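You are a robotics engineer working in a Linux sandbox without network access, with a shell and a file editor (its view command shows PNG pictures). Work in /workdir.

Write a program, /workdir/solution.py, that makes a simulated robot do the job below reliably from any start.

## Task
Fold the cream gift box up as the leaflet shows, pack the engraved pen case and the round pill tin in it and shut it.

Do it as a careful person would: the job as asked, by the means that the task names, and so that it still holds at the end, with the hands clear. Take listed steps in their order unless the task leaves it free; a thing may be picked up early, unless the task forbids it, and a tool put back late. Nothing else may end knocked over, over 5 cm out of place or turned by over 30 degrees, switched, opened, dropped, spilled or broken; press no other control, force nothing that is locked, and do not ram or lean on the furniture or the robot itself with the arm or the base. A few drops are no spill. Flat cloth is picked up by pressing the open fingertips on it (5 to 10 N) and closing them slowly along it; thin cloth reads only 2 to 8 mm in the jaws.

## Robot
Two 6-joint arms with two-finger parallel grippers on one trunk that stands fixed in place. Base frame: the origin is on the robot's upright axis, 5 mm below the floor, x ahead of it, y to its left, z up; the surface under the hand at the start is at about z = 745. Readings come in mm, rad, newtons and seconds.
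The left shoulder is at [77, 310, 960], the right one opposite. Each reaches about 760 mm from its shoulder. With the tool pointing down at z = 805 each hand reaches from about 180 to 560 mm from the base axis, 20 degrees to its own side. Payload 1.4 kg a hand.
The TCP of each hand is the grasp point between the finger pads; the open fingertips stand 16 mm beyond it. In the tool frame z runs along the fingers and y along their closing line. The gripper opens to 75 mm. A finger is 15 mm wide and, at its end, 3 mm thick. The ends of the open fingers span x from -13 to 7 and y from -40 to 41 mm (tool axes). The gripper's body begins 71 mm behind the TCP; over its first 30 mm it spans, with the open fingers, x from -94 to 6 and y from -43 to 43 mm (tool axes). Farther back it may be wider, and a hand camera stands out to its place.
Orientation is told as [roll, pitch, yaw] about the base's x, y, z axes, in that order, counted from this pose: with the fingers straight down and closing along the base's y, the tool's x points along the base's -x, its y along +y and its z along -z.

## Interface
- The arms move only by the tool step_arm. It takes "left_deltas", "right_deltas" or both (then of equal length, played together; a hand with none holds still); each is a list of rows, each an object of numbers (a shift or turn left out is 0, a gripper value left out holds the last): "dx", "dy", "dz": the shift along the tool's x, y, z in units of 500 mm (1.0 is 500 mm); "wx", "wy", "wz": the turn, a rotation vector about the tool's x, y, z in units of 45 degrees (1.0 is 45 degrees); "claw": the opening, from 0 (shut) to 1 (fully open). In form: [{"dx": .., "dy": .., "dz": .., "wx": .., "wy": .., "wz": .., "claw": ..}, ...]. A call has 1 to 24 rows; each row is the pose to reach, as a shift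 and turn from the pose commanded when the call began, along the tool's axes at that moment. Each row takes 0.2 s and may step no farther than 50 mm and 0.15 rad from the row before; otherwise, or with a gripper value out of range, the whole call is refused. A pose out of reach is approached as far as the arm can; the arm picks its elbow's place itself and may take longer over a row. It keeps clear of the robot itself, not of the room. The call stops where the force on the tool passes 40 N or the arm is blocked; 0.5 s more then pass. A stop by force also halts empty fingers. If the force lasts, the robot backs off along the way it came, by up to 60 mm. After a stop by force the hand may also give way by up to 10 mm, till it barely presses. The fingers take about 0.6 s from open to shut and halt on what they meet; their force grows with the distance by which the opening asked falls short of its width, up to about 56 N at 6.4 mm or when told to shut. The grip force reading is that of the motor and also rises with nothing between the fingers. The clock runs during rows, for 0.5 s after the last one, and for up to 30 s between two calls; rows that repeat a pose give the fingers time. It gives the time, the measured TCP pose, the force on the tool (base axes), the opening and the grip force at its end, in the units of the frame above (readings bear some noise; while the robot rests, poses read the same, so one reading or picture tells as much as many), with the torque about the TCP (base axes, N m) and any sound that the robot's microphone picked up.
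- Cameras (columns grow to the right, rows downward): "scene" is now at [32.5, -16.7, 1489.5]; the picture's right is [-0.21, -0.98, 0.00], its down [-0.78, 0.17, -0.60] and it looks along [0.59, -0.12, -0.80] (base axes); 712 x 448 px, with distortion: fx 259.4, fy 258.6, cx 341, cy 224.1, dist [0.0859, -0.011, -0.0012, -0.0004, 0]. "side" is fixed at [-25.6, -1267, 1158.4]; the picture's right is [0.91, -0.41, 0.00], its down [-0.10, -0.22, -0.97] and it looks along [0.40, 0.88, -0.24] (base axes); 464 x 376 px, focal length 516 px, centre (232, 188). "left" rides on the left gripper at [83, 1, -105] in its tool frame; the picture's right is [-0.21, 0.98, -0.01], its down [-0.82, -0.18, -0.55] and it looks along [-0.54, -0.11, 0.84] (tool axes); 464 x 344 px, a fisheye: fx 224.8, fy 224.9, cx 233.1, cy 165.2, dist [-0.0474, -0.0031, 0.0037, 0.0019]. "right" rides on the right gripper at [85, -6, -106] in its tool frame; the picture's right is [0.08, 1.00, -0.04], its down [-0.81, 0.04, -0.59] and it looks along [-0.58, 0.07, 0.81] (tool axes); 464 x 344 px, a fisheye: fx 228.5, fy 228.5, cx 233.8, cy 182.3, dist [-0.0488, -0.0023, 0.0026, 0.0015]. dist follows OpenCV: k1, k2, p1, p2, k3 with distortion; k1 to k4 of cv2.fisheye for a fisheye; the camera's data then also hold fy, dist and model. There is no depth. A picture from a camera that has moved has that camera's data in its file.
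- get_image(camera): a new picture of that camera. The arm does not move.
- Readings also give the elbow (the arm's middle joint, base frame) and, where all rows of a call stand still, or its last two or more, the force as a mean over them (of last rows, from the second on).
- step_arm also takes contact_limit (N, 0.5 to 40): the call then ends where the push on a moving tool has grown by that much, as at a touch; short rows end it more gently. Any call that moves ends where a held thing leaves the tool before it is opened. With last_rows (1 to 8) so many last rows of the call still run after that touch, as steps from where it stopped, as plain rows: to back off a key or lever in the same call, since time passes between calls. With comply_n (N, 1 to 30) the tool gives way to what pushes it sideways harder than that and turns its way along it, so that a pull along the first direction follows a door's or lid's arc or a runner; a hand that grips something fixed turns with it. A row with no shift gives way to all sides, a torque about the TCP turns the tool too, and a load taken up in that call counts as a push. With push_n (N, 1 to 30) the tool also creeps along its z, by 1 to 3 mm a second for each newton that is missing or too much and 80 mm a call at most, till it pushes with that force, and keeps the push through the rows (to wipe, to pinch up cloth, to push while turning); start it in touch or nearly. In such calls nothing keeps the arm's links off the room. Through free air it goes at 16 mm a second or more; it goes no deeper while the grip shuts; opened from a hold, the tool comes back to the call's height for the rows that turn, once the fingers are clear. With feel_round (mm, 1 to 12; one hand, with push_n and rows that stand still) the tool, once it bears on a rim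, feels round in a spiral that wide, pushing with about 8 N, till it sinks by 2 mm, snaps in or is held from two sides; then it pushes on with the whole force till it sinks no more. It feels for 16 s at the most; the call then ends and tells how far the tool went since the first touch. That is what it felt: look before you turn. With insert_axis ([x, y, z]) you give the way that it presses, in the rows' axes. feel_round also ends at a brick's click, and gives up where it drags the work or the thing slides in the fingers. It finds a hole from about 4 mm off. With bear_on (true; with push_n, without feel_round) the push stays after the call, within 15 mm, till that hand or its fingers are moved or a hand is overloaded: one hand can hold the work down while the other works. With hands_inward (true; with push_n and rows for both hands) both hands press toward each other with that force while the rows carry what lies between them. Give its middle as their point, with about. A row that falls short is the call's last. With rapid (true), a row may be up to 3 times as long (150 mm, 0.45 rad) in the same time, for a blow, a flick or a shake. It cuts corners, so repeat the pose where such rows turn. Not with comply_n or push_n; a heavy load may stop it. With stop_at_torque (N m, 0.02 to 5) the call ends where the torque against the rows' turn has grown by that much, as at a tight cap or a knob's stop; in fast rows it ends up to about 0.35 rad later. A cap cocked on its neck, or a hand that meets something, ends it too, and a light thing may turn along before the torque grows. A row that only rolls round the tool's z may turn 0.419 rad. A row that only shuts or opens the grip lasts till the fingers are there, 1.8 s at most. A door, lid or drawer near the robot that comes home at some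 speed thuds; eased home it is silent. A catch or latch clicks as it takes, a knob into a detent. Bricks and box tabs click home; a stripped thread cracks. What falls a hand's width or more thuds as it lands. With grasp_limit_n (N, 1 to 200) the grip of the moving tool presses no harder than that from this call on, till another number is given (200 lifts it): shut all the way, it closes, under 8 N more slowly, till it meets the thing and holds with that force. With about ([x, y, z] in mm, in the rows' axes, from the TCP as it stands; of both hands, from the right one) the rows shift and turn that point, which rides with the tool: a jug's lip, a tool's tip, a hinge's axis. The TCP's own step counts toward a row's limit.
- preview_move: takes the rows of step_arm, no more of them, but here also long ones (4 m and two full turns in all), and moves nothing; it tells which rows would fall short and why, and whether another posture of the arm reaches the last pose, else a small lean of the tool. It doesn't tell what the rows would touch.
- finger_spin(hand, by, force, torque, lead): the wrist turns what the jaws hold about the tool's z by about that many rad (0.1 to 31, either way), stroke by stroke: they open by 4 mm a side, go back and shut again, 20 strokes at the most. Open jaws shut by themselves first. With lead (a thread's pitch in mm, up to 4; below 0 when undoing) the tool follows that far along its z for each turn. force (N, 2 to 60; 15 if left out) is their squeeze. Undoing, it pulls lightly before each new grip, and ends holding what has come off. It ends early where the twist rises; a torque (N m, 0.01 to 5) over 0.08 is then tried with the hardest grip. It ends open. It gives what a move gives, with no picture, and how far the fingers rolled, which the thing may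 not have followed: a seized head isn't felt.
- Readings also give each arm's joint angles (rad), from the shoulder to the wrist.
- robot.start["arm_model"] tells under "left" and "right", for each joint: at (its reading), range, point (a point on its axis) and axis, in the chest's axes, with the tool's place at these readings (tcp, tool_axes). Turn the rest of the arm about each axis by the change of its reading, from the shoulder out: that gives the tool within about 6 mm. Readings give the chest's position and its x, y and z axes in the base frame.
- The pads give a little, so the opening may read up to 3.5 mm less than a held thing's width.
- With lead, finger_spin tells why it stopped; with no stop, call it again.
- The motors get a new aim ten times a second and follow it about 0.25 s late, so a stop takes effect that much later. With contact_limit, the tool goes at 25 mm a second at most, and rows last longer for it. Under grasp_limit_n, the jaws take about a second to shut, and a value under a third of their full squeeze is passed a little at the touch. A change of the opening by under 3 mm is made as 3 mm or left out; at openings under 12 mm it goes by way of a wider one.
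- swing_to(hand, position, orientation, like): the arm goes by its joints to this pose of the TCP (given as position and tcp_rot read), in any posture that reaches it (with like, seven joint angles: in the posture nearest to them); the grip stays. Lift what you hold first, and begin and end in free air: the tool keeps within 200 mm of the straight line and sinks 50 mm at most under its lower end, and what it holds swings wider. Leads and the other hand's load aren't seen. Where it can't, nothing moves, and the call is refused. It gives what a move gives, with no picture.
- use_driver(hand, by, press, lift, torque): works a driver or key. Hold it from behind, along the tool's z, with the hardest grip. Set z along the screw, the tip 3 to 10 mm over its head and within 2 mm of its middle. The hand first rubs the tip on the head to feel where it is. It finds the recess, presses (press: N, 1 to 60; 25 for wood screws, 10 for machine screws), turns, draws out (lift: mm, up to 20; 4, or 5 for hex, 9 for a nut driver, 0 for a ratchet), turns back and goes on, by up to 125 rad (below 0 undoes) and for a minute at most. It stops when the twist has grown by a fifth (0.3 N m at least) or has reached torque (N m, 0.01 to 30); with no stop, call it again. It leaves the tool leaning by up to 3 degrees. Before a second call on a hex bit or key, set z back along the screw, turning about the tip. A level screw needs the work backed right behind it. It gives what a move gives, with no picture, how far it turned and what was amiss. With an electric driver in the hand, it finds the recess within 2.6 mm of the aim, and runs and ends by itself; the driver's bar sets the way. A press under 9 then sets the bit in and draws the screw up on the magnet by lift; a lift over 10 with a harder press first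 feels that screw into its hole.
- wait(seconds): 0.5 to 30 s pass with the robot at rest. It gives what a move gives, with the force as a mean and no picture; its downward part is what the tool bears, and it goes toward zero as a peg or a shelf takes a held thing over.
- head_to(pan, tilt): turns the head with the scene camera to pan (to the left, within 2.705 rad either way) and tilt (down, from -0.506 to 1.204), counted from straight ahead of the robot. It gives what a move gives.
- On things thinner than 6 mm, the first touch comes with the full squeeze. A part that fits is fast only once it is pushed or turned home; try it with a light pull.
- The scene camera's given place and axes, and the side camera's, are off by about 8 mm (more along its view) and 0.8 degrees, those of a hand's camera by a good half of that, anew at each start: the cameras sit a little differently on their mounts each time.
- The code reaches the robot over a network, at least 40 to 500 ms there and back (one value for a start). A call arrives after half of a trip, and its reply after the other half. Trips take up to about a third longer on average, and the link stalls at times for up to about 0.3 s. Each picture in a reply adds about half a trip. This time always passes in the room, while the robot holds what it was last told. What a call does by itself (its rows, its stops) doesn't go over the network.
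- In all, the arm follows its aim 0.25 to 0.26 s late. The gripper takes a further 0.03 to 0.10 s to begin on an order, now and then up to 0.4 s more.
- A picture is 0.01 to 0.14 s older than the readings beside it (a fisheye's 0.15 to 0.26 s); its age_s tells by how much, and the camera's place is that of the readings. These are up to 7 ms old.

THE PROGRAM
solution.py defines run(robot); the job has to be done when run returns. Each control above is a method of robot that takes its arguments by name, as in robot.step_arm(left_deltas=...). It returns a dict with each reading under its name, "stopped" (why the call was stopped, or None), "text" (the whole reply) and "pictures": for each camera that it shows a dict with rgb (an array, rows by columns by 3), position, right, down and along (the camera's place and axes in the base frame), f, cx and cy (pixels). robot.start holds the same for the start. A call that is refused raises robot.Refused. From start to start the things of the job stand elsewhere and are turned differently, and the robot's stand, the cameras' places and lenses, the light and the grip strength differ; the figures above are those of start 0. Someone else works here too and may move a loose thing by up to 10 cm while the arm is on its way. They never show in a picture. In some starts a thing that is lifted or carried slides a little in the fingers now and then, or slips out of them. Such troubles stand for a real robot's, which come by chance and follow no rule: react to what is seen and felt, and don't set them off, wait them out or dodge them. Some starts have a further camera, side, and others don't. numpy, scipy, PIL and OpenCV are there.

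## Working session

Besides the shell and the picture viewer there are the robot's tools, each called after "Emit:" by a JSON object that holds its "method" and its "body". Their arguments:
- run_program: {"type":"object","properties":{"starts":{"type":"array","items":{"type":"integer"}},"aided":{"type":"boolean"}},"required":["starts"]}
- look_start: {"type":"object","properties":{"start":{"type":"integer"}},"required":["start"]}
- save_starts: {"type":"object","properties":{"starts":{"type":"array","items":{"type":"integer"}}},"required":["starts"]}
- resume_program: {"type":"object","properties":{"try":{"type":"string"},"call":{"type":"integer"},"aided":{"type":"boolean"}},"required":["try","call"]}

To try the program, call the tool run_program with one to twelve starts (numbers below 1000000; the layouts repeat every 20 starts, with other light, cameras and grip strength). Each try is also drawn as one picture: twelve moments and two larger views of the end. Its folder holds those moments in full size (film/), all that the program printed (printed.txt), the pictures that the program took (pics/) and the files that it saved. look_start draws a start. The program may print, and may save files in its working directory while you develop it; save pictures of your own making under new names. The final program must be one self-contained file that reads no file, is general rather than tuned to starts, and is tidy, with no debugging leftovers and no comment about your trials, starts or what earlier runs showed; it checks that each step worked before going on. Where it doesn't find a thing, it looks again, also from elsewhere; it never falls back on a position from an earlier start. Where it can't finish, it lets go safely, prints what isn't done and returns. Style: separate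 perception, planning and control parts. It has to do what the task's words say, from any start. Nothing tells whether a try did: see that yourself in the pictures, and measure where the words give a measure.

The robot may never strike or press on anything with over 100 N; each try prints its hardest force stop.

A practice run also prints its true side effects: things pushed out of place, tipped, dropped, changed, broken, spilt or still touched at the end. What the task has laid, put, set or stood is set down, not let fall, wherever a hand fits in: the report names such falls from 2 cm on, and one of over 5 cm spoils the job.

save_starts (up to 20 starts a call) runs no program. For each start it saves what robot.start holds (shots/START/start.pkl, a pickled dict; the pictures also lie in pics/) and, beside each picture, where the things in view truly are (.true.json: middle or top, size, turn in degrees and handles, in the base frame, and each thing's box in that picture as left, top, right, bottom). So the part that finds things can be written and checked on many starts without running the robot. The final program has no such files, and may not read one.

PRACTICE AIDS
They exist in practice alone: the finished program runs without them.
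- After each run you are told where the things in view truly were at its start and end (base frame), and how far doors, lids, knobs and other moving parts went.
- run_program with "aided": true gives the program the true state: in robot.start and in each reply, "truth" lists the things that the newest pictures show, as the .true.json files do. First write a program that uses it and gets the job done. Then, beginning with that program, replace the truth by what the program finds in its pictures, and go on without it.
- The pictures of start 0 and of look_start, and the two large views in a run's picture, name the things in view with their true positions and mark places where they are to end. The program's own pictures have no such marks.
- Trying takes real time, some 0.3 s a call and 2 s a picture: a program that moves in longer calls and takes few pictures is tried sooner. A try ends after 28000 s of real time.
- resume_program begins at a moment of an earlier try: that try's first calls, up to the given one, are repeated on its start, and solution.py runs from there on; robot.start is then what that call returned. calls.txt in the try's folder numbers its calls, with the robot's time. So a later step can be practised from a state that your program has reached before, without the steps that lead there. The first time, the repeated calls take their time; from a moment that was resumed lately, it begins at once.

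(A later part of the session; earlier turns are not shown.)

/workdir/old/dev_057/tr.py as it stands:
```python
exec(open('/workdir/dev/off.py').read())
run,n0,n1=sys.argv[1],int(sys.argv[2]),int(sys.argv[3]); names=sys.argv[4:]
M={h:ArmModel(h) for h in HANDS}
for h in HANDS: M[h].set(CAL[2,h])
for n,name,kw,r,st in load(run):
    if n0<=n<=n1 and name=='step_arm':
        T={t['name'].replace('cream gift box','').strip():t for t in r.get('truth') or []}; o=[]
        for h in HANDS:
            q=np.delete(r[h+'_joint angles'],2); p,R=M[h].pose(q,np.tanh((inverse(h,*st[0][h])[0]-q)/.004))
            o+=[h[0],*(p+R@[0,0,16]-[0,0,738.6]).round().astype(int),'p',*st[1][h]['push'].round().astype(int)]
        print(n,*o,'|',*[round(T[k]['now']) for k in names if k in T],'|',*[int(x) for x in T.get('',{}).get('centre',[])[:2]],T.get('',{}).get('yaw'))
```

```bash
cd /workdir/dev && ls && wc -l kin.py shape.py cam.py see.py plan.py ctl.py act.py job.py && cat job.py
```

```text
act.py
attic
cal_data.py
cam.py
ctl.py
cu.py
dbg.py
dry.py
ed.py
final.py
job.py
kin.py
lab.py
last
layouts.pkl
layouts2.pkl
looks2.pkl
mk
mont.py
odd
off.py
out
plan.py
raw15.pkl
raw2.pkl
res
see.py
shape.py
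sim.py
simall
tb.py
tn.py
tr.py
tt.py
tth.py
   186 kin.py
   239 shape.py
    47 cam.py
   522 see.py
   644 plan.py
   130 ctl.py
   255 act.py
   215 job.py
  2238 total


# ======================================================================================
# The job
# ======================================================================================

class Job:
    """Takes the leaflet's steps in their order and looks after each whether it worked."""

    def __init__(self, robot):
        self.world, self.arms = World(), Arms(robot)
        self.eyes = Eyes(robot, self.arms, self.world)
        self.planner = Planner(self.arms.models, self.world)
        self.hands = Hands(self.arms, self.planner, self.world)
        self.stages = {"finding the blank and the things": self.survey,
                       "raising the sides": self.raise_sides,
                       "turning the ears in": self.turn_ears,
                       "rolling the front wall in": self.lock_front,
                       "folding the lid's wings and flap": self.fold_lid,
                       "packing the pen case and the pill tin": self.pack,
                       "shutting the lid": self.shut}

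    def angle(self, name):
        return self.world.box.angles[name]

    @staticmethod
    def until(done, tries, complaint, enough=None):
        """Counts tries until something is done; after the last one, it has to be good enough at least."""
        for attempt in range(tries):
            if done():
                return
            yield attempt
        if not (enough or done)():
            raise Failed(complaint)

    def carry_out(self, strokes, perform, expected, mishaps=()):
        try:
            self.hands.hover(strokes[-1])
            if self.eyes.box_moved():
                self.hands.park(strokes[-1].hand)
                expected, mishaps = self.world.box, ()
            else:
                perform(*strokes)
        except Stopped:
            self.hands.let_go()
        self.eyes.track(expected, mishaps)

    def do(self, step, perform, outcome, attempt, mishaps=()):
        strokes = self.arrange(step, min(4 * attempt, 12))
        self.carry_out(strokes, perform, self.world.box.folded(outcome), mishaps)

    def arrange(self, step, vary=0):
        """The strokes for a step; the box is first moved to a better place if that is needed."""
        for wanted in (5, 2, 0, 0):
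            strokes, margin = self.planner.choose(step(self.world.box), vary)
            if margin > wanted or not self.make_room(step, max(margin + 2, 0)):
                break
        else:
            strokes = self.planner.choose(step(self.world.box), vary)[0]
        if not strokes:
            raise Failed("there is no room for the hands")
        return strokes

    def make_room(self, step, wanted):
        move = self.planner.rearrangement(step, wanted)
        if move is None:
            return False
        goal, transport, taken = move
        for name in THINGS:
            for attempt in self.until(lambda: not in_the_way(self.world.things[name], self.world.box, taken), 5, f"the {name} is in the way"):
                self.move_thing(name, self.planner.spare_spots(name, taken), attempt)
        strokes = self.planner.choose(transport(goal, self.world.box))[0]
        if strokes:
            self.carry_out(strokes, self.hands.drag if transport is to_drag else self.hands.pinch, goal)
        return True

    def find_thing(self, name, guess=None):
        guesses = [near for near in (guess, self.world.things.get(name)) if near]
        if any(self.eyes.find_thing(name, near=near) for near in (*guesses, None)):
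            return
        self.world.things.pop(name, None)
        for hand, aim in self.planner.lookouts():
            self.hands.go(hand, aim)
            found = self.eyes.find_thing(name, hand)
            self.hands.park(hand)
            if found:
                return
        raise Failed(f"the {name} is nowhere to be seen")

    def move_thing(self, name, goals, attempt):
        """Takes a thing, after a close look at it, to the first of the goals that can be reached."""
        expected = None
        try:
            stroke = self.planner.thing_move(name, goals, 3 * attempt)
            self.hands.hover(stroke)
            if self.eyes.find_thing(name, stroke.hand, self.world.things[name]) or attempt > 1:
                stroke = stroke.redrawn(self.world.things[name])
                self.hands.hover(stroke)
                expected = stroke.goal
                self.hands.move_thing(stroke)
            self.hands.park(stroke.hand)
        except Stopped:
            self.hands.let_go()
        self.find_thing(name, expected)
        self.eyes.track(self.world.box)

    def survey(self):
        self.hands.let_go()
        for _ in self.until(lambda: not self.world.doubt, 4, "the blank is not seen clearly"):
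            if self.eyes.find_blank():
                views = [view for hand in HANDS for view in self.look_round(hand)]
                if not self.eyes.box_moved():
                    self.eyes.learn(views)
        self.arms.aim = {hand: self.arms.at(hand) for hand in HANDS}
        for name in THINGS:
            self.find_thing(name)

    def look_round(self, hand):
        for aim in self.planner.viewpoints(hand, 14):
            try:
                self.hands.go(hand, aim)
                yield self.eyes.through(hand)
            except Stopped:
                self.hands.let_go()
        self.hands.park(hand)

    def lift_edge(self, name):
        """Brings a flat panel's edge off the table, far enough for a finger to get under it."""
        for attempt in self.until(lambda: self.world.box.lift(name) > 7.5, 12, f"the {name} stays flat"):
            self.do(partial(to_lift_edge, name), self.hands.roll, {name: 14}, attempt)

    def raise_sides(self):
        def room(name):
            lifted = self.world.box.folded({name: 14})
            return min(self.planner.choose(to_lift_edge(name, self.world.box))[1], self.planner.choose(to_raise_side(name, lifted))[1])

        for name in sorted(SIDES, key=room, reverse=True):
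            for attempt in self.until(lambda: self.angle(name) > 70, 5, f"the {name} doesn't stand", lambda: self.angle(name) > 58):
                self.lift_edge(name)
                self.do(partial(to_raise_side, name), self.hands.hook, {name: 82}, attempt)

    def turn_ears(self):
        for name in EARS:
            for attempt in self.until(lambda: self.angle(name) > 80, 4, f"the {name} doesn't stay in", lambda: self.angle(name) > 70):
                self.do(partial(to_turn_ear, name, 157 + 10 * (self.angle(name) > 65)), self.hands.pinch, {name: 90}, attempt)

    def lock_front(self):
        def rolled():
            return self.angle("front") > 80 and self.world.box.slope("inner") > 230

        home, *sprung = front_shapes((89, 81, 98), (50, 55, 12), (50, 55, 58), (38, 30, 12))
        for attempt in self.until(lambda: rolled() and self.arms.clicks > 1, 10, "the front wall doesn't lock", rolled):
            self.arms.clicks *= rolled()
            if self.angle("front") < 22:
                self.lift_edge("inner")
                self.do(to_raise_front, self.hands.pinch, dict(zip(FRONT, (46, 1, 10))), attempt)
            elif self.world.box.slope("inner") < 85:
                self.do(to_crease_top, self.hands.pinch, dict(zip(FRONT, (40, 50, 10))), attempt // 3)
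            else:
                self.do(to_curl_inner, self.hands.curl, home | dict.fromkeys(SIDES, 88), attempt // 3, sprung)
                if rolled() and self.arms.clicks < 2:
                    self.do(to_press_tabs, self.hands.press_tabs, home, 0, sprung)

    def fold_lid(self):
        for attempt in self.until(lambda: self.world.box.slope("lid") > 9, 4, "the back wall doesn't come up"):
            for name in (*WINGS, "flap"):
                self.lift_edge(name)
            self.do(to_raise_back, self.hands.pinch, {"back": 20}, attempt)
        for name, most, rest in ((WINGS[0], 169, 97), (WINGS[1], 169, 97), ("flap", 104, 57)):
            for attempt in self.until(lambda: self.angle(name) > rest - 11, 4, f"the {name} doesn't stay up", lambda: self.angle(name) > rest - 17):
                self.do(partial(to_fold_on_lid, name, most + 3 * attempt), self.hands.hook, {name: rest}, attempt)
                for retry in self.until(lambda: self.angle("base") > -8, 3, "the box stays tipped up"):
                    self.do(to_level, self.hands.level, {"base": 0}, retry)

    def pack(self):
        for step in [partial(to_put_in, name, self.world.things[name]) for name in THINGS] + [to_shut]:
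            self.arrange(step)
        for name in [*THINGS] * 2:
            self.find_thing(name)
            for attempt in self.until(lambda: packed(self.world.things[name], self.world.box), 6, f"the {name} is not in the box"):
                self.move_thing(name, [seat(name, self.world.box)], attempt)

    def shut(self):
        def is_shut():
            return self.world.box.slope("lid") > 172 and self.angle("flap") > 78

        down, *ajar = (dict(zip(("back", "lid", "flap"), row)) for row in ((88, 93, 86), (87, 80, 95), (80, 45, 55), (83, 50, 0)))
        for attempt in self.until(is_shut, 4, "the lid doesn't stay shut"):
            self.do(to_shut, self.hands.shut, down, attempt, ajar)
            self.eyes.track(self.world.box, [down, *ajar], [*self.look_aslant()])

    def look_aslant(self):
        for hand in HANDS:
            aim = self.planner.side_view(hand)
            try:
                if aim:
                    self.hands.go(hand, aim)
                    yield self.eyes.box_view(hand)
                    self.hands.park(hand)
            except Stopped:
                self.hands.let_go()


def run(robot):
    job = Job(robot)
    remaining = list(job.stages)
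    try:
        while remaining:
            job.stages[remaining[0]]()
            remaining.pop(0)
    except (Failed, Stopped, robot.Refused) as trouble:
        job.hands.let_go()
        print(f"Stopped because {trouble}. Not done: {'; '.join(remaining)}.")
    else:
        print("The box is folded, packed and shut.")
```

```bash
cd /workdir/dev && python cu.py 074:27 | head -70; cat cu.py tr.py
```

```text
-- 074:27 181,164,54  sides 84,84,90,89,42,39,14 true size [179.0, 163.0, 3.0]
451 82,51,23,90,89,84,84 in 41,-1 out -9,-1 lean 37 f -1,0 g 51,53,1
452 90,52,22,93,93,84,84 in 43,-1 out -9,-1 lean 28 f -1,-1 g 54,52,0
453 91,59,27,97,96,84,85 in 42,0 out -12,0 lean 21 f -1,-3 g 51,52,1
454 91,63,30,98,97,84,85 in 42,0 out -18,-1 lean 20 f -2,-5 g 51,51,1
455 91,62,36,97,98,85,85 in 41,0 out -22,-1 lean 20 f -3,-5 g 51,50,1
456 91,60,43,97,97,85,85 in 41,0 out -24,-1 lean 20 f -4,-6 g 49,49,4
457 91,62,51,95,95,86,86 in 43,-1 out -29,-1 lean 18 f -4,-8 g 49,48,1
exec(open('/workdir/dev/off.py').read())
import re
for name in sys.argv[1:]:
    R=Run(name); txt=open(R.dir+'/out.txt').read().split('\n')
    i=[k for k,l in enumerate(txt) if l.startswith('curl_inner')]
    if not i: continue
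    a=int(txt[i[0]-1].split('#')[-1]); b=int(txt[i[0]].split('#')[-1]); box=R.job(a+3).world.box
    print('--',name,I(box.size),'FAIL' if "roll over" in txt[i[0]] else '', 'sides',I([R.T[a][k]['now'] for k in('side+','side-','front ear+','front ear-','front','top','inner')]),'true size',R.T[a][''].get('size'))
    c=0
    for n in range(a,b):
        if n not in R.L or R.L[n][1]!='step_arm': continue
        T=R.T[n]
        if T['front']['now']<80: continue
        c+=1
        if c>7: break
        A=R.job(n).arms; h=max(HANDS,key=lambda h:(A.at(h).tip-box.origin)@box.rot[:,1] if A.at(h).tip[2]<box.origin[2]+100 else -999)
        at=A.at(h); tb=R.truebox(n)
        f=sorted([at.tip+s*at.rot[:,1]*at.gap/2 for s in(1,-1)],key=lambda p:p@box.rot[:,1])
        o,ax=tb.frame('inner'); o2,ax2=tb.frame('front')
        print(n,I([T[k]['now'] for k in('front','top','inner','front ear+','front ear-','side+','side-')]),'in',I(((f[0]-o)@ax)[[0,2]]),'out',I(((f[1]-o2)@ax2)[[0,2]]-[box.size[2],0]),'lean',I(np.degrees(np.arcsin(-at.rot[:,2]@box.rot[:,1]))),'f',I((felt(A,h)@box.rot)[1:]),'g',I([at.gap,A.aim[h].gap,A.reply[h+'_grip_force']]))
"""tr.py run:start from to hands names: per call, true angles and tip (box frame) / error / push / gap."""
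exec(open('/workdir/dev/off.py').read())
R=Run(sys.argv[1]); a,b=int(sys.argv[2]),int(sys.argv[3]); names=sys.argv[5:]; box=R.job(a).world.box
for n in range(a,b+1):
    if n not in R.L or R.L[n][1]!='step_arm': continue
    A=R.job(n).arms; T={nick(k):t for k,t in R.T[n].items()}; o=[n,I([T[k]['now'] for k in names if k in T and 'now' in T[k]])]
    if 'box' in names: o+=['b'+I((R.own(T['']['centre'])-box.origin)@box.rot)+'/%d'%T['']['tilt']]
    for k in ('pen case','pill tin'):
        if k[-4:].strip() in names and k in T: o+=[I((R.own(T[k]['centre'])-box.origin)@box.rot)+'/%d,%d'%(T[k]['yaw'],T[k]['tilt'])]
    for h in HANDS:
        if h[0] in sys.argv[4]: o+=['|',I((A.at(h).tip-box.origin)@box.rot),'e'+I((A.at(h).tip-A.aim[h].tip)@box.rot),'f'+I(felt(A,h)@box.rot),'g%.0f'%A.gap(h)]
    print(*o,R.L[n][3]['stopped'] or '')
```

```bash
cd /workdir/dev && cat act.py ctl.py
```

```text
class Hands:
    """Carries out the planned strokes."""

    FULL_GRIP = 200

    def __init__(self, arms, planner, world):
        self.arms, self.planner, self.world = arms, planner, world
        self.hold = None

    def go(self, hand, aim, box=None):
        arms = self.arms
        start, goal = arms.joints(hand, arms.aim[hand]), arms.joints(hand, aim)
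        if np.abs(goal - start).max() > 0.01:
            route = self.planner.route(hand, start, goal, aim.gap, box or self.world.box, arms.balls(other(hand)))
            if route is None:
                raise Stopped("no free way for the " + hand + " hand")
            arms.travel(hand, route, aim.gap)

    def hover(self, stroke):
        self.go(stroke.hand, *stroke.keys[0])

    def park(self, hand, box=None):
        self.go(hand, self.arms.models[hand].aim(READY, self.arms.aim[hand].gap), box)
        self.arms.settle(hand)

    def leave(self, *strokes):
        for stroke in strokes:
            self.park(stroke.hand, stroke.keys[-1][1])

    def let_go(self):
        """Opens both hands, draws them out of whatever they touch and takes them away."""
        arms = self.arms
        hands = sorted(HANDS, key=lambda hand: self.hold is not None and self.hold.hand == hand)
        for hand in hands:
            here = arms.at(hand)
            if self.world.box and here.tip[2] < self.world.box.origin[2] + 260:
                loose = here.but(gap=min(here.gap + (40 if self.hold else 16), OPENING) if here.gap > 1 else 0)
                ways = [[loose.moved(-out * here.rot[:, 2]), loose.moved(up * EZ - out * here.rot[:, 2])]
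                        for out, up in ((35, 55), (15, 60), (35, 20), (0, 50), (0, 20))]
                way = next((way for way in ways if all(leeway(*arms.models[hand].joints(aim)) > 0 for aim in way)), ways[-1])
                with suppress(Stopped):
                    self.braced(hand, [here, loose, loose], grasp_limit_n=self.FULL_GRIP)
                with suppress(Stopped):
                    self.braced(hand, way, step=10)
            self.hold = None
        for hand in hands * 2:
            with suppress(Stopped):
                self.park(hand)

    @contextmanager
    def holding(self, work, hold):
        """Brings the working hand to its start and away again, while the other one holds the blank down."""
        if hold:
            way = [hold.key(hold.first.toward(hold.shapes[0], share)) for share in np.linspace(0, 1, 4)]
            self.hold = hold
            self.arms.move({hold.hand: way + [hold.aims[1]]}, step=10)
        self.hover(work)
        yield
        self.leave(work)
        if self.hold:
            self.arms.move({hold.hand: way[::-1] + [hold.aims[0]]}, step=15)
            self.hold = None
            self.park(hold.hand, work.keys[-1][1].folded({"base": 0}))

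    def braced(self, hand, aims, **options):
        """Moves the working hand while the holding hand takes up a share of its sideways push."""
        ways = {hand: aims}
        if self.hold:
            held = self.hold.aims[1]
            ways[other(hand)] = [held.but(push=held.push - aim.push * [0.55, 0.55, 0]) for aim in aims]
        self.arms.move(ways, **options)

    def roll(self, stroke):
        arms, hand, pose = self.arms, stroke.hand, stroke.pose
        axis = unit(rotvec(pose(10, 0, 0, 0).rot @ pose(0, 0, 0, 0).rot.T))
        wide, span = stroke.length + 8, stroke.length - 1.5

        def rock(level, width, force, step):
            """Tips the hand until the finger on the card just bears most of the push, or just doesn't."""
            for _ in range(6):
                share = 0.5 - 1000 * (axis @ arms.reply[hand + "_torque"]) / width / max(arms.reply[hand + "_ft_force"][2], 5)
                if (share > 0.7) == (step > 0):
                    break
                level += step
                arms.move({hand: pose(level, 0, width, width, force)})
            return level

        level = -np.degrees(3.0 / wide)
        arms.move({hand: [pose(level, 0, wide, wide), pose(level, 0, wide, wide, 10)]}, step=5)
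        level = rock(level, wide, 10, 0.9)
        arms.play({hand: [pose(level, 0, width, width, 10) for width in (wide - 3.2, wide - 6.4, span, span)]})
        arms.move({hand: pose(level - 0.8, 0, span, span, 27)})
        level = rock(rock(level - 0.8, span, 27, -0.8), span, 27, 0.45)
        arms.play({hand: [pose(level, 0, span, span - 8, 27)]}, grasp_limit_n=17)
        for k, angle in enumerate((8, 20, stroke.top)):
            arms.move({hand: pose(angle, 0, span, span - 11.5 - 3.2 * k, 27 - k)}, step=4, rest=8 * (k == 2), grasp_limit_n=18 + k / 2)
        arms.move({hand: pose(stroke.top * 0.6, 0, span, arms.aim[hand].gap, 16)}, step=6)
        arms.play({hand: [pose(stroke.top * 0.6, 0, span + 8, span + 8, force) for force in (12, 8, 4, 0)]}, grasp_limit_n=self.FULL_GRIP)
        arms.move({hand: stroke.aims[-1]}, step=12)
        self.leave(stroke)

    def follow(self, work, limit):
        """Pushes a panel through its course, with as much force as the card needs; tells that force and how far it got."""
        arms, hand, shapes = self.arms, work.hand, work.shapes
        tips = np.array([work.key(shape, 0).tip for shape in shapes])
        run = np.r_[0, np.cumsum(np.linalg.norm(np.diff(tips, axis=0), axis=1))]
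        self.braced(hand, [work.aims[1], work.key(shapes[0], 0), work.key(shapes[0], 1)], step=6)
        at, force, stalls = 0, 2.5, 0
        for _ in range(50):
            ahead = min(np.searchsorted(run, run[at] + 10), len(run) - 1)
            with suppress(Slipped):
                self.braced(hand, [work.key(shapes[i], force) for i in ((at + ahead + 1) // 2, ahead)], step=8)
            offsets = arms.at(hand).tip - tips
            nearest = min(range(max(at - 4, 0), ahead + 1), key=lambda i: np.linalg.norm(offsets[i]))
            passed = (offsets * np.gradient(tips, axis=0)).sum(1) > 0
            reached = next((i for i in range(nearest, len(run)) if not passed[i]), len(run) - 1)
            stalls += run[reached] - run[at] < 2 and force >= limit
            force = float(np.clip(force + np.clip((run[ahead] - run[reached]) * 0.17, -2.5, 2), 1, limit))
            at = reached
            if run[-1] - run[at] < 12:
                limit = min(limit, force + 2)
            if stalls == 2 or run[-1] - run[at] <= 2:
                break
        return force, at

    def hook(self, work, hold):
        with self.holding(work, hold):
            force, shapes = self.follow(work, 14)[0], work.shapes
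            self.braced(work.hand, [work.key(shapes[-1], force)], rest=12)
            self.braced(work.hand, [work.key(shapes[len(shapes) * 7 // 8], force / 2), work.key(shapes[len(shapes) * 3 // 4], 0),
                                    *work.aims[-2:]], step=8)

    def curl(self, work, hold):
        """Rolls the inner wall over and pinches it to the front wall; held by one finger only, its tabs then drop home."""
        arms, hand, home = self.arms, work.hand, work.home
        shut, out = work.key(home, 0), home.flat_axes("front")[:, 0]
        pinching = [shut.moved(-out * max(gap - 10, 0) / 2).but(gap=gap) for gap in (20, 12, 0, 0)]
        easing = [work.key(home, 0, max(gap, 10)).but(gap=gap, push=outward * out - down * EZ)
                  for gap, outward, down in ((0, 7, 0), (18, 8, 0), (18, 8, 6), (18, 7, 12), (18, 3, 10))]
        with self.holding(work, hold):
            reached = self.follow(work, 22)[1]
            if work.shapes[reached].slope("inner") < 212:
                self.braced(hand, [work.key(shape, 0) for shape in work.shapes[reached::-3]] + work.aims[1::-1], step=10)
                raise Stopped("the inner wall doesn't roll over")
            for aim in (pinching + easing) * 2:
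                if arms.clicks < 2 and arms.gap(hand) > 4.5:
                    with suppress(Stopped):
                        self.braced(hand, [aim], rest=2)
            self.braced(hand, [shut.but(gap=30)] * 2 + [work.aims[-1]], step=12)

    def press_tabs(self, stroke):
        """Presses on the front wall's top until its tabs click, unless the wall gives way."""
        arms, hand, (above, top, _) = self.arms, stroke.hand, stroke.aims
        arms.move({hand: top}, step=8)
        for force in (6, 12, 18, 24, 30):
            arms.move({hand: top.but(push=-force * EZ)}, rest=3)
            if arms.clicks > 1 or arms.at(hand).tip[2] < top.tip[2] - 9:
                break
        arms.move({hand: [top, above]}, step=10)
        self.leave(stroke)

    def level(self, stroke):
        """Tips the box's body back onto the table."""
        way = [stroke.key(stroke.first.toward(stroke.shapes[0], share), 2 * share) for share in np.linspace(0, 1, 4)]
        self.arms.move({stroke.hand: way + stroke.aims[:1]}, step=6)
        self.leave(stroke)

    def pinch(self, work, hold=None):
        """Takes a panel between the fingers and leads it on; a fold is kept at its farthest for a while."""
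        arms, hand, shapes, pushes = self.arms, work.hand, work.shapes, work.pushes
        with self.holding(work, hold):
            for aim in work.entry:
                arms.move({hand: aim}, step=7)
            arms.move({hand: work.entry[-1].but(gap=0)}, rest=1)
            if not 0.5 < arms.gap(hand) < 8:
                raise Stopped("the card is not between the fingers")
            farthest = np.argmax([sum(shape.angles.values()) for shape in shapes])
            for i in range(1, len(shapes)):
                way = [work.key(shapes[i - 1].toward(shapes[i], share), 0, 0, pushes[i - 1] * (1 - share) + pushes[i] * share)
                       for share in np.linspace(0, 1, 9)[1:]]
                self.braced(hand, way, step=10, rest=14 * (i == farthest))
            arms.move({hand: [work.key(shapes[-1], 24)] * 3 + work.aims[-1:]}, step=10)

    def drag(self, *strokes):
        """Slides the flat blank along the table under the fingertips of both hands."""
        self.hover(strokes[0])
        start, goal, ways = strokes[0].shapes[0], strokes[0].shapes[-1], {}
        for stroke in strokes:
            way = [stroke.key(start.toward(goal, share), 10) for share in np.linspace(0, 1, 8)]
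            pulled = [aim.but(push=aim.push + 3.5 * unit(aim.tip - before.tip)) for before, aim in zip(way, way[1:])]
            ways[stroke.hand] = [way[0].relaxed(), way[0], *pulled, way[-1], way[-1].relaxed(), stroke.aims[-1]]
        self.arms.move(ways, step=6)
        self.leave(*strokes)

    def shut(self, closer, tucker):
        """One hand bends the lid over and holds the back wall up, while the other tucks the flap in and presses the lid down."""
        arms, box = self.arms, self.world.box
        _, ajar, _, low = tucking(box)

        def both(closing, bending):
            arms.move({closer.hand: closing, tucker.hand: bending}, step=8)

        self.hover(closer)
        both(closer.aims[1], tucker.backing(0, 3))
        both(closer.lifting + [closer.key(closer.upright, 2)], tucker.backing(0.5, 3))
        both([closer.key(closed(box, min(max(lid, box.angles["lid"]), ajar)), 3, 0.5) for lid in (10, 25, 40, ajar)],
             [tucker.backing(force) for force in (3, 3, 2.5, 1.5)])
        both(closer.key(closed(box, ajar), 2, -1), tucker.approach)
        if not any(self.tuck(closer, tucker, depth) for depth in (2, 7, 12)):
            both(closer.aims[-1], tucker.approach[1])
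            raise Stopped("the flap doesn't go in")
        holding = closed(box, ajar, None, 88)
        both(closer.key(holding, 0, 1), tucker.pressing(low, 1.5))
        both(closer.key(holding, 0, 0.5), [tucker.pressing(90, 3)] + [tucker.pressing(90, 8)] * 5)
        both(closer.aims[-1], [tucker.pressing(90, 0), tucker.aims[-1]])
        self.leave(closer, tucker)

    def tuck(self, closer, tucker, depth):
        """Bends the flap in and lowers the lid; tells whether the flap has got behind the front wall."""
        arms, box = self.arms, self.world.box
        _, ajar, high, low = tucking(box)
        extra, front = dict.fromkeys(HANDS, 0.0), box.rot[:, 1]

        def bend(lid, flap):
            """Brings lid and flap to their angles, adding the push that the hands have so far lacked; tells the miss."""
            share = np.interp(flap, (52, 104), (0, 1))
            back, force = 90 - 3.5 * share, 4.5 * share
            aims = {closer.hand: closer.key(closed(box, ajar, None, back), 0, force),
                    tucker.hand: tucker.key(closed(box, lid, flap, back), force, depth * share)}
            arms.move({hand: aim.but(push=aim.push + extra[hand] * front) for hand, aim in aims.items()}, step=8)
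            for hand in HANDS:
                extra[hand] = np.clip(extra[hand] + 0.7 * arms.shortfall(hand) @ front, -4, 4)
            return ((arms.at(tucker.hand).tip - aims[tucker.hand].tip) @ box.rot)[1:].max()

        misses = [bend(lid, flap) for lid, flap in ((ajar - 8, 52), (high, 52), (high, 72), (high, 90), (high, 104), (high, 104))]
        if misses[-1] < 8 and all(bend(lid, 105) < 7 for lid in np.linspace(high, low, 5)[1:]):
            return True
        for lid, flap in ((high, 100), (high, 52), (ajar - 8, 52)):
            bend(lid, flap)
        return False

    def move_thing(self, stroke):
        arms, hand = self.arms, stroke.hand
        take, *carried, put, away = stroke.aims[1:]
        arms.move({hand: take}, step=10)
        arms.move({hand: take.but(gap=0)}, rest=4, grasp_limit_n=30)
        for way, step in ((carried, 15), ([put], 8)):
            if abs(arms.gap(hand) - carried[0].gap) > 11:
                raise Stopped("the thing is not between the fingers")
            arms.move({hand: [aim.but(gap=0) for aim in way]}, step=step, rest=1)
        wide = arms.gap(hand) + 13
        arms.move({hand: [aim.but(gap=wide) for aim in (put, put, put, away)]}, step=12, grasp_limit_n=self.FULL_GRIP)
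        self.leave(stroke)


# ======================================================================================
# Control
# ======================================================================================

class Stopped(Exception):
    """A move was cut short."""


class Slipped(Stopped):
    """A move was cut short because something slid out from between the fingers."""


class Failed(Exception):
    """A step can't be done or didn't work."""


def subdivided(ways, parts):
    """Cuts the legs of the hands' ways alike, each into as many parts as any hand needs."""
    rows = {hand: [] for hand in ways}
    for legs in zip(*(zip(way, way[1:]) for way in ways.values())):
        count = int(np.ceil(max(1, *(parts(*leg) for leg in legs))))
        for hand, (start, end) in zip(ways, legs):
            rows[hand] += [start.toward(end, k / count) for k in range(1, count)] + [end]
    return rows


class Arms:
    """Moves the fingertips along true paths, allowing for the joints' errors, friction and give."""

    FRICTION = np.array([0.0045, 0.014, 0.009, 0.007, 0.009, 0.008])
    DROOP = np.array([0.0, 0.0, 0.002, 0.0, 0.0, 0.0])

    def __init__(self, robot):
        self.robot, self.clicks = robot, 0
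        self.models = {hand: ArmModel(hand) for hand in HANDS}
        self.drive = {hand: np.zeros(6) for hand in HANDS}
        self.read(robot.start)
        self.sent = {hand: self.command(hand, self.q[hand], OPENING) for hand in HANDS}
        self.aim = {hand: self.at(hand) for hand in HANDS}

    def read(self, reply):
        self.reply = reply
        self.q = {hand: np.delete(reply[hand + "_joint angles"], 2) for hand in HANDS}
        self.clicks += sum(line.count("click") for line in reply["text"].splitlines() if "heard" in line)

    @staticmethod
    def command(hand, q, gap):
        pos, rot = forward(hand, q)
        return Aim(pos + rot @ TIP, rot, gap)

    def gap(self, hand):
        return float(np.clip(self.reply[hand + "_finger_gap"], 0, OPENING))

    def pull(self, hand):
        """Which way each motor pulls, from -1 to 1."""
        return np.tanh((inverse(hand, self.sent[hand].pos, self.sent[hand].rot)[0] - self.q[hand]) / 0.004)

    def at(self, hand):
        return self.models[hand].aim(self.q[hand], self.gap(hand), self.pull(hand))

    def joints(self, hand, aim):
        return self.models[hand].joints(aim)[0]

    def balls(self, hand):
        return arm_balls(hand, self.q[hand], self.at(hand))

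    def shortfall(self, hand):
        """The push that would bring the fingertips to where they are aimed."""
        arms = levers(hand, self.q[hand], TIP)
        return np.linalg.solve(arms.T @ (arms / JOINT_STIFFNESS[:, None]), self.aim[hand].tip - self.at(hand).tip)

    def move(self, ways, step=30.0, rest=0, **options):
        """Leads the hands through their aims together; step is the longest row in mm."""
        def parts(start, end):
            return max(np.linalg.norm(end.tip - start.tip) / step, start.angle_to(end) / min(0.1, step / 100),
                       abs(end.gap - start.gap) / 25, np.linalg.norm(end.push - start.push) / 2.5)

        ways = {hand: way if isinstance(way, list) else [way] for hand, way in ways.items()}
        legs = max(map(len, ways.values()))
        rows = subdivided({hand: [self.aim[hand]] + way + way[-1:] * (legs - len(way)) for hand, way in ways.items()}, parts)
        self.play({hand: aims + aims[-1:] * rest for hand, aims in rows.items()}, **options)

    def travel(self, hand, route, gap):
        """Moves a hand through free air along a list of joint angles."""
        aims = []
        for start, end in zip(route, route[1:]):
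            count = int(max(np.abs(end - start)[:3].sum() / 0.085, np.abs(end - start).sum() / 0.14)) + 1
            aims += [self.models[hand].aim(q, gap) for q in np.linspace(start, end, count + 1)[1:]]
        self.play({hand: aims})

    def play(self, aims, **options):
        """Sends one row for each aim, or more where the robot's limits ask for it."""
        rows = subdivided({hand: [self.sent[hand]] + [self.advance(hand, aim) for aim in way] for hand, way in aims.items()},
                          lambda start, end: max(np.linalg.norm(end.pos - start.pos) / 48, start.angle_to(end) / 0.145))
        for first in range(0, max(map(len, rows.values())), 24):
            deltas = {hand + "_deltas": self.deltas(hand, way[first:first + 24]) for hand, way in rows.items()}
            self.read(self.robot.step_arm(**deltas, **options))
            short = [hand for hand in HANDS if self.reply["stopped"] or hand + " hand out of reach" in self.reply["text"]]
            for hand in short:
                self.sent[hand] = self.command(hand, self.q[hand], self.gap(hand))
            if short:
                self.aim.update({hand: self.at(hand) for hand in {*short, *rows}})
                reason = self.reply["stopped"] or "out of reach"
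                raise (Slipped if "held thing" in reason else Stopped)(reason)

    def advance(self, hand, aim):
        """Takes on the next aim and gives the pose that has to be asked for."""
        q = self.joints(hand, aim)
        self.drive[hand] = np.clip(self.drive[hand] + (q - self.joints(hand, self.aim[hand])) / 0.002, -1, 1)
        self.aim[hand] = aim
        q = q + self.drive[hand] * (self.FRICTION + self.models[hand].play) - self.DROOP
        q = q + levers(hand, q, TIP) @ aim.push / JOINT_STIFFNESS
        return self.command(hand, np.clip(q, JOINT_RANGE[:, 0] + 0.02, JOINT_RANGE[:, 1] - 0.02), np.clip(aim.gap, 0, OPENING))

    def deltas(self, hand, commands):
        start, self.sent[hand] = self.sent[hand], commands[-1]
        rows = [[*(c.pos - start.pos) @ start.rot / 500, *rotvec(start.rot.T @ c.rot) / (np.pi / 4), np.clip(c.gap / OPENING, 0, 1)]
                for c in commands]
        return [dict(zip(("dx", "dy", "dz", "wx", "wy", "wz", "claw"), map(float, row))) for row in rows]

    def pause(self):
        self.read(self.robot.wait(seconds=0.5))

    def settle(self, hand):
        """Makes the robot's commanded pose agree with the one kept here, which a stop upsets."""
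        with suppress(self.robot.Refused):
            sent = self.sent[hand]
            self.read(self.robot.swing_to(hand=hand, position=sent.pos.tolist(), orientation=to_rpy(sent.rot).tolist()))
```

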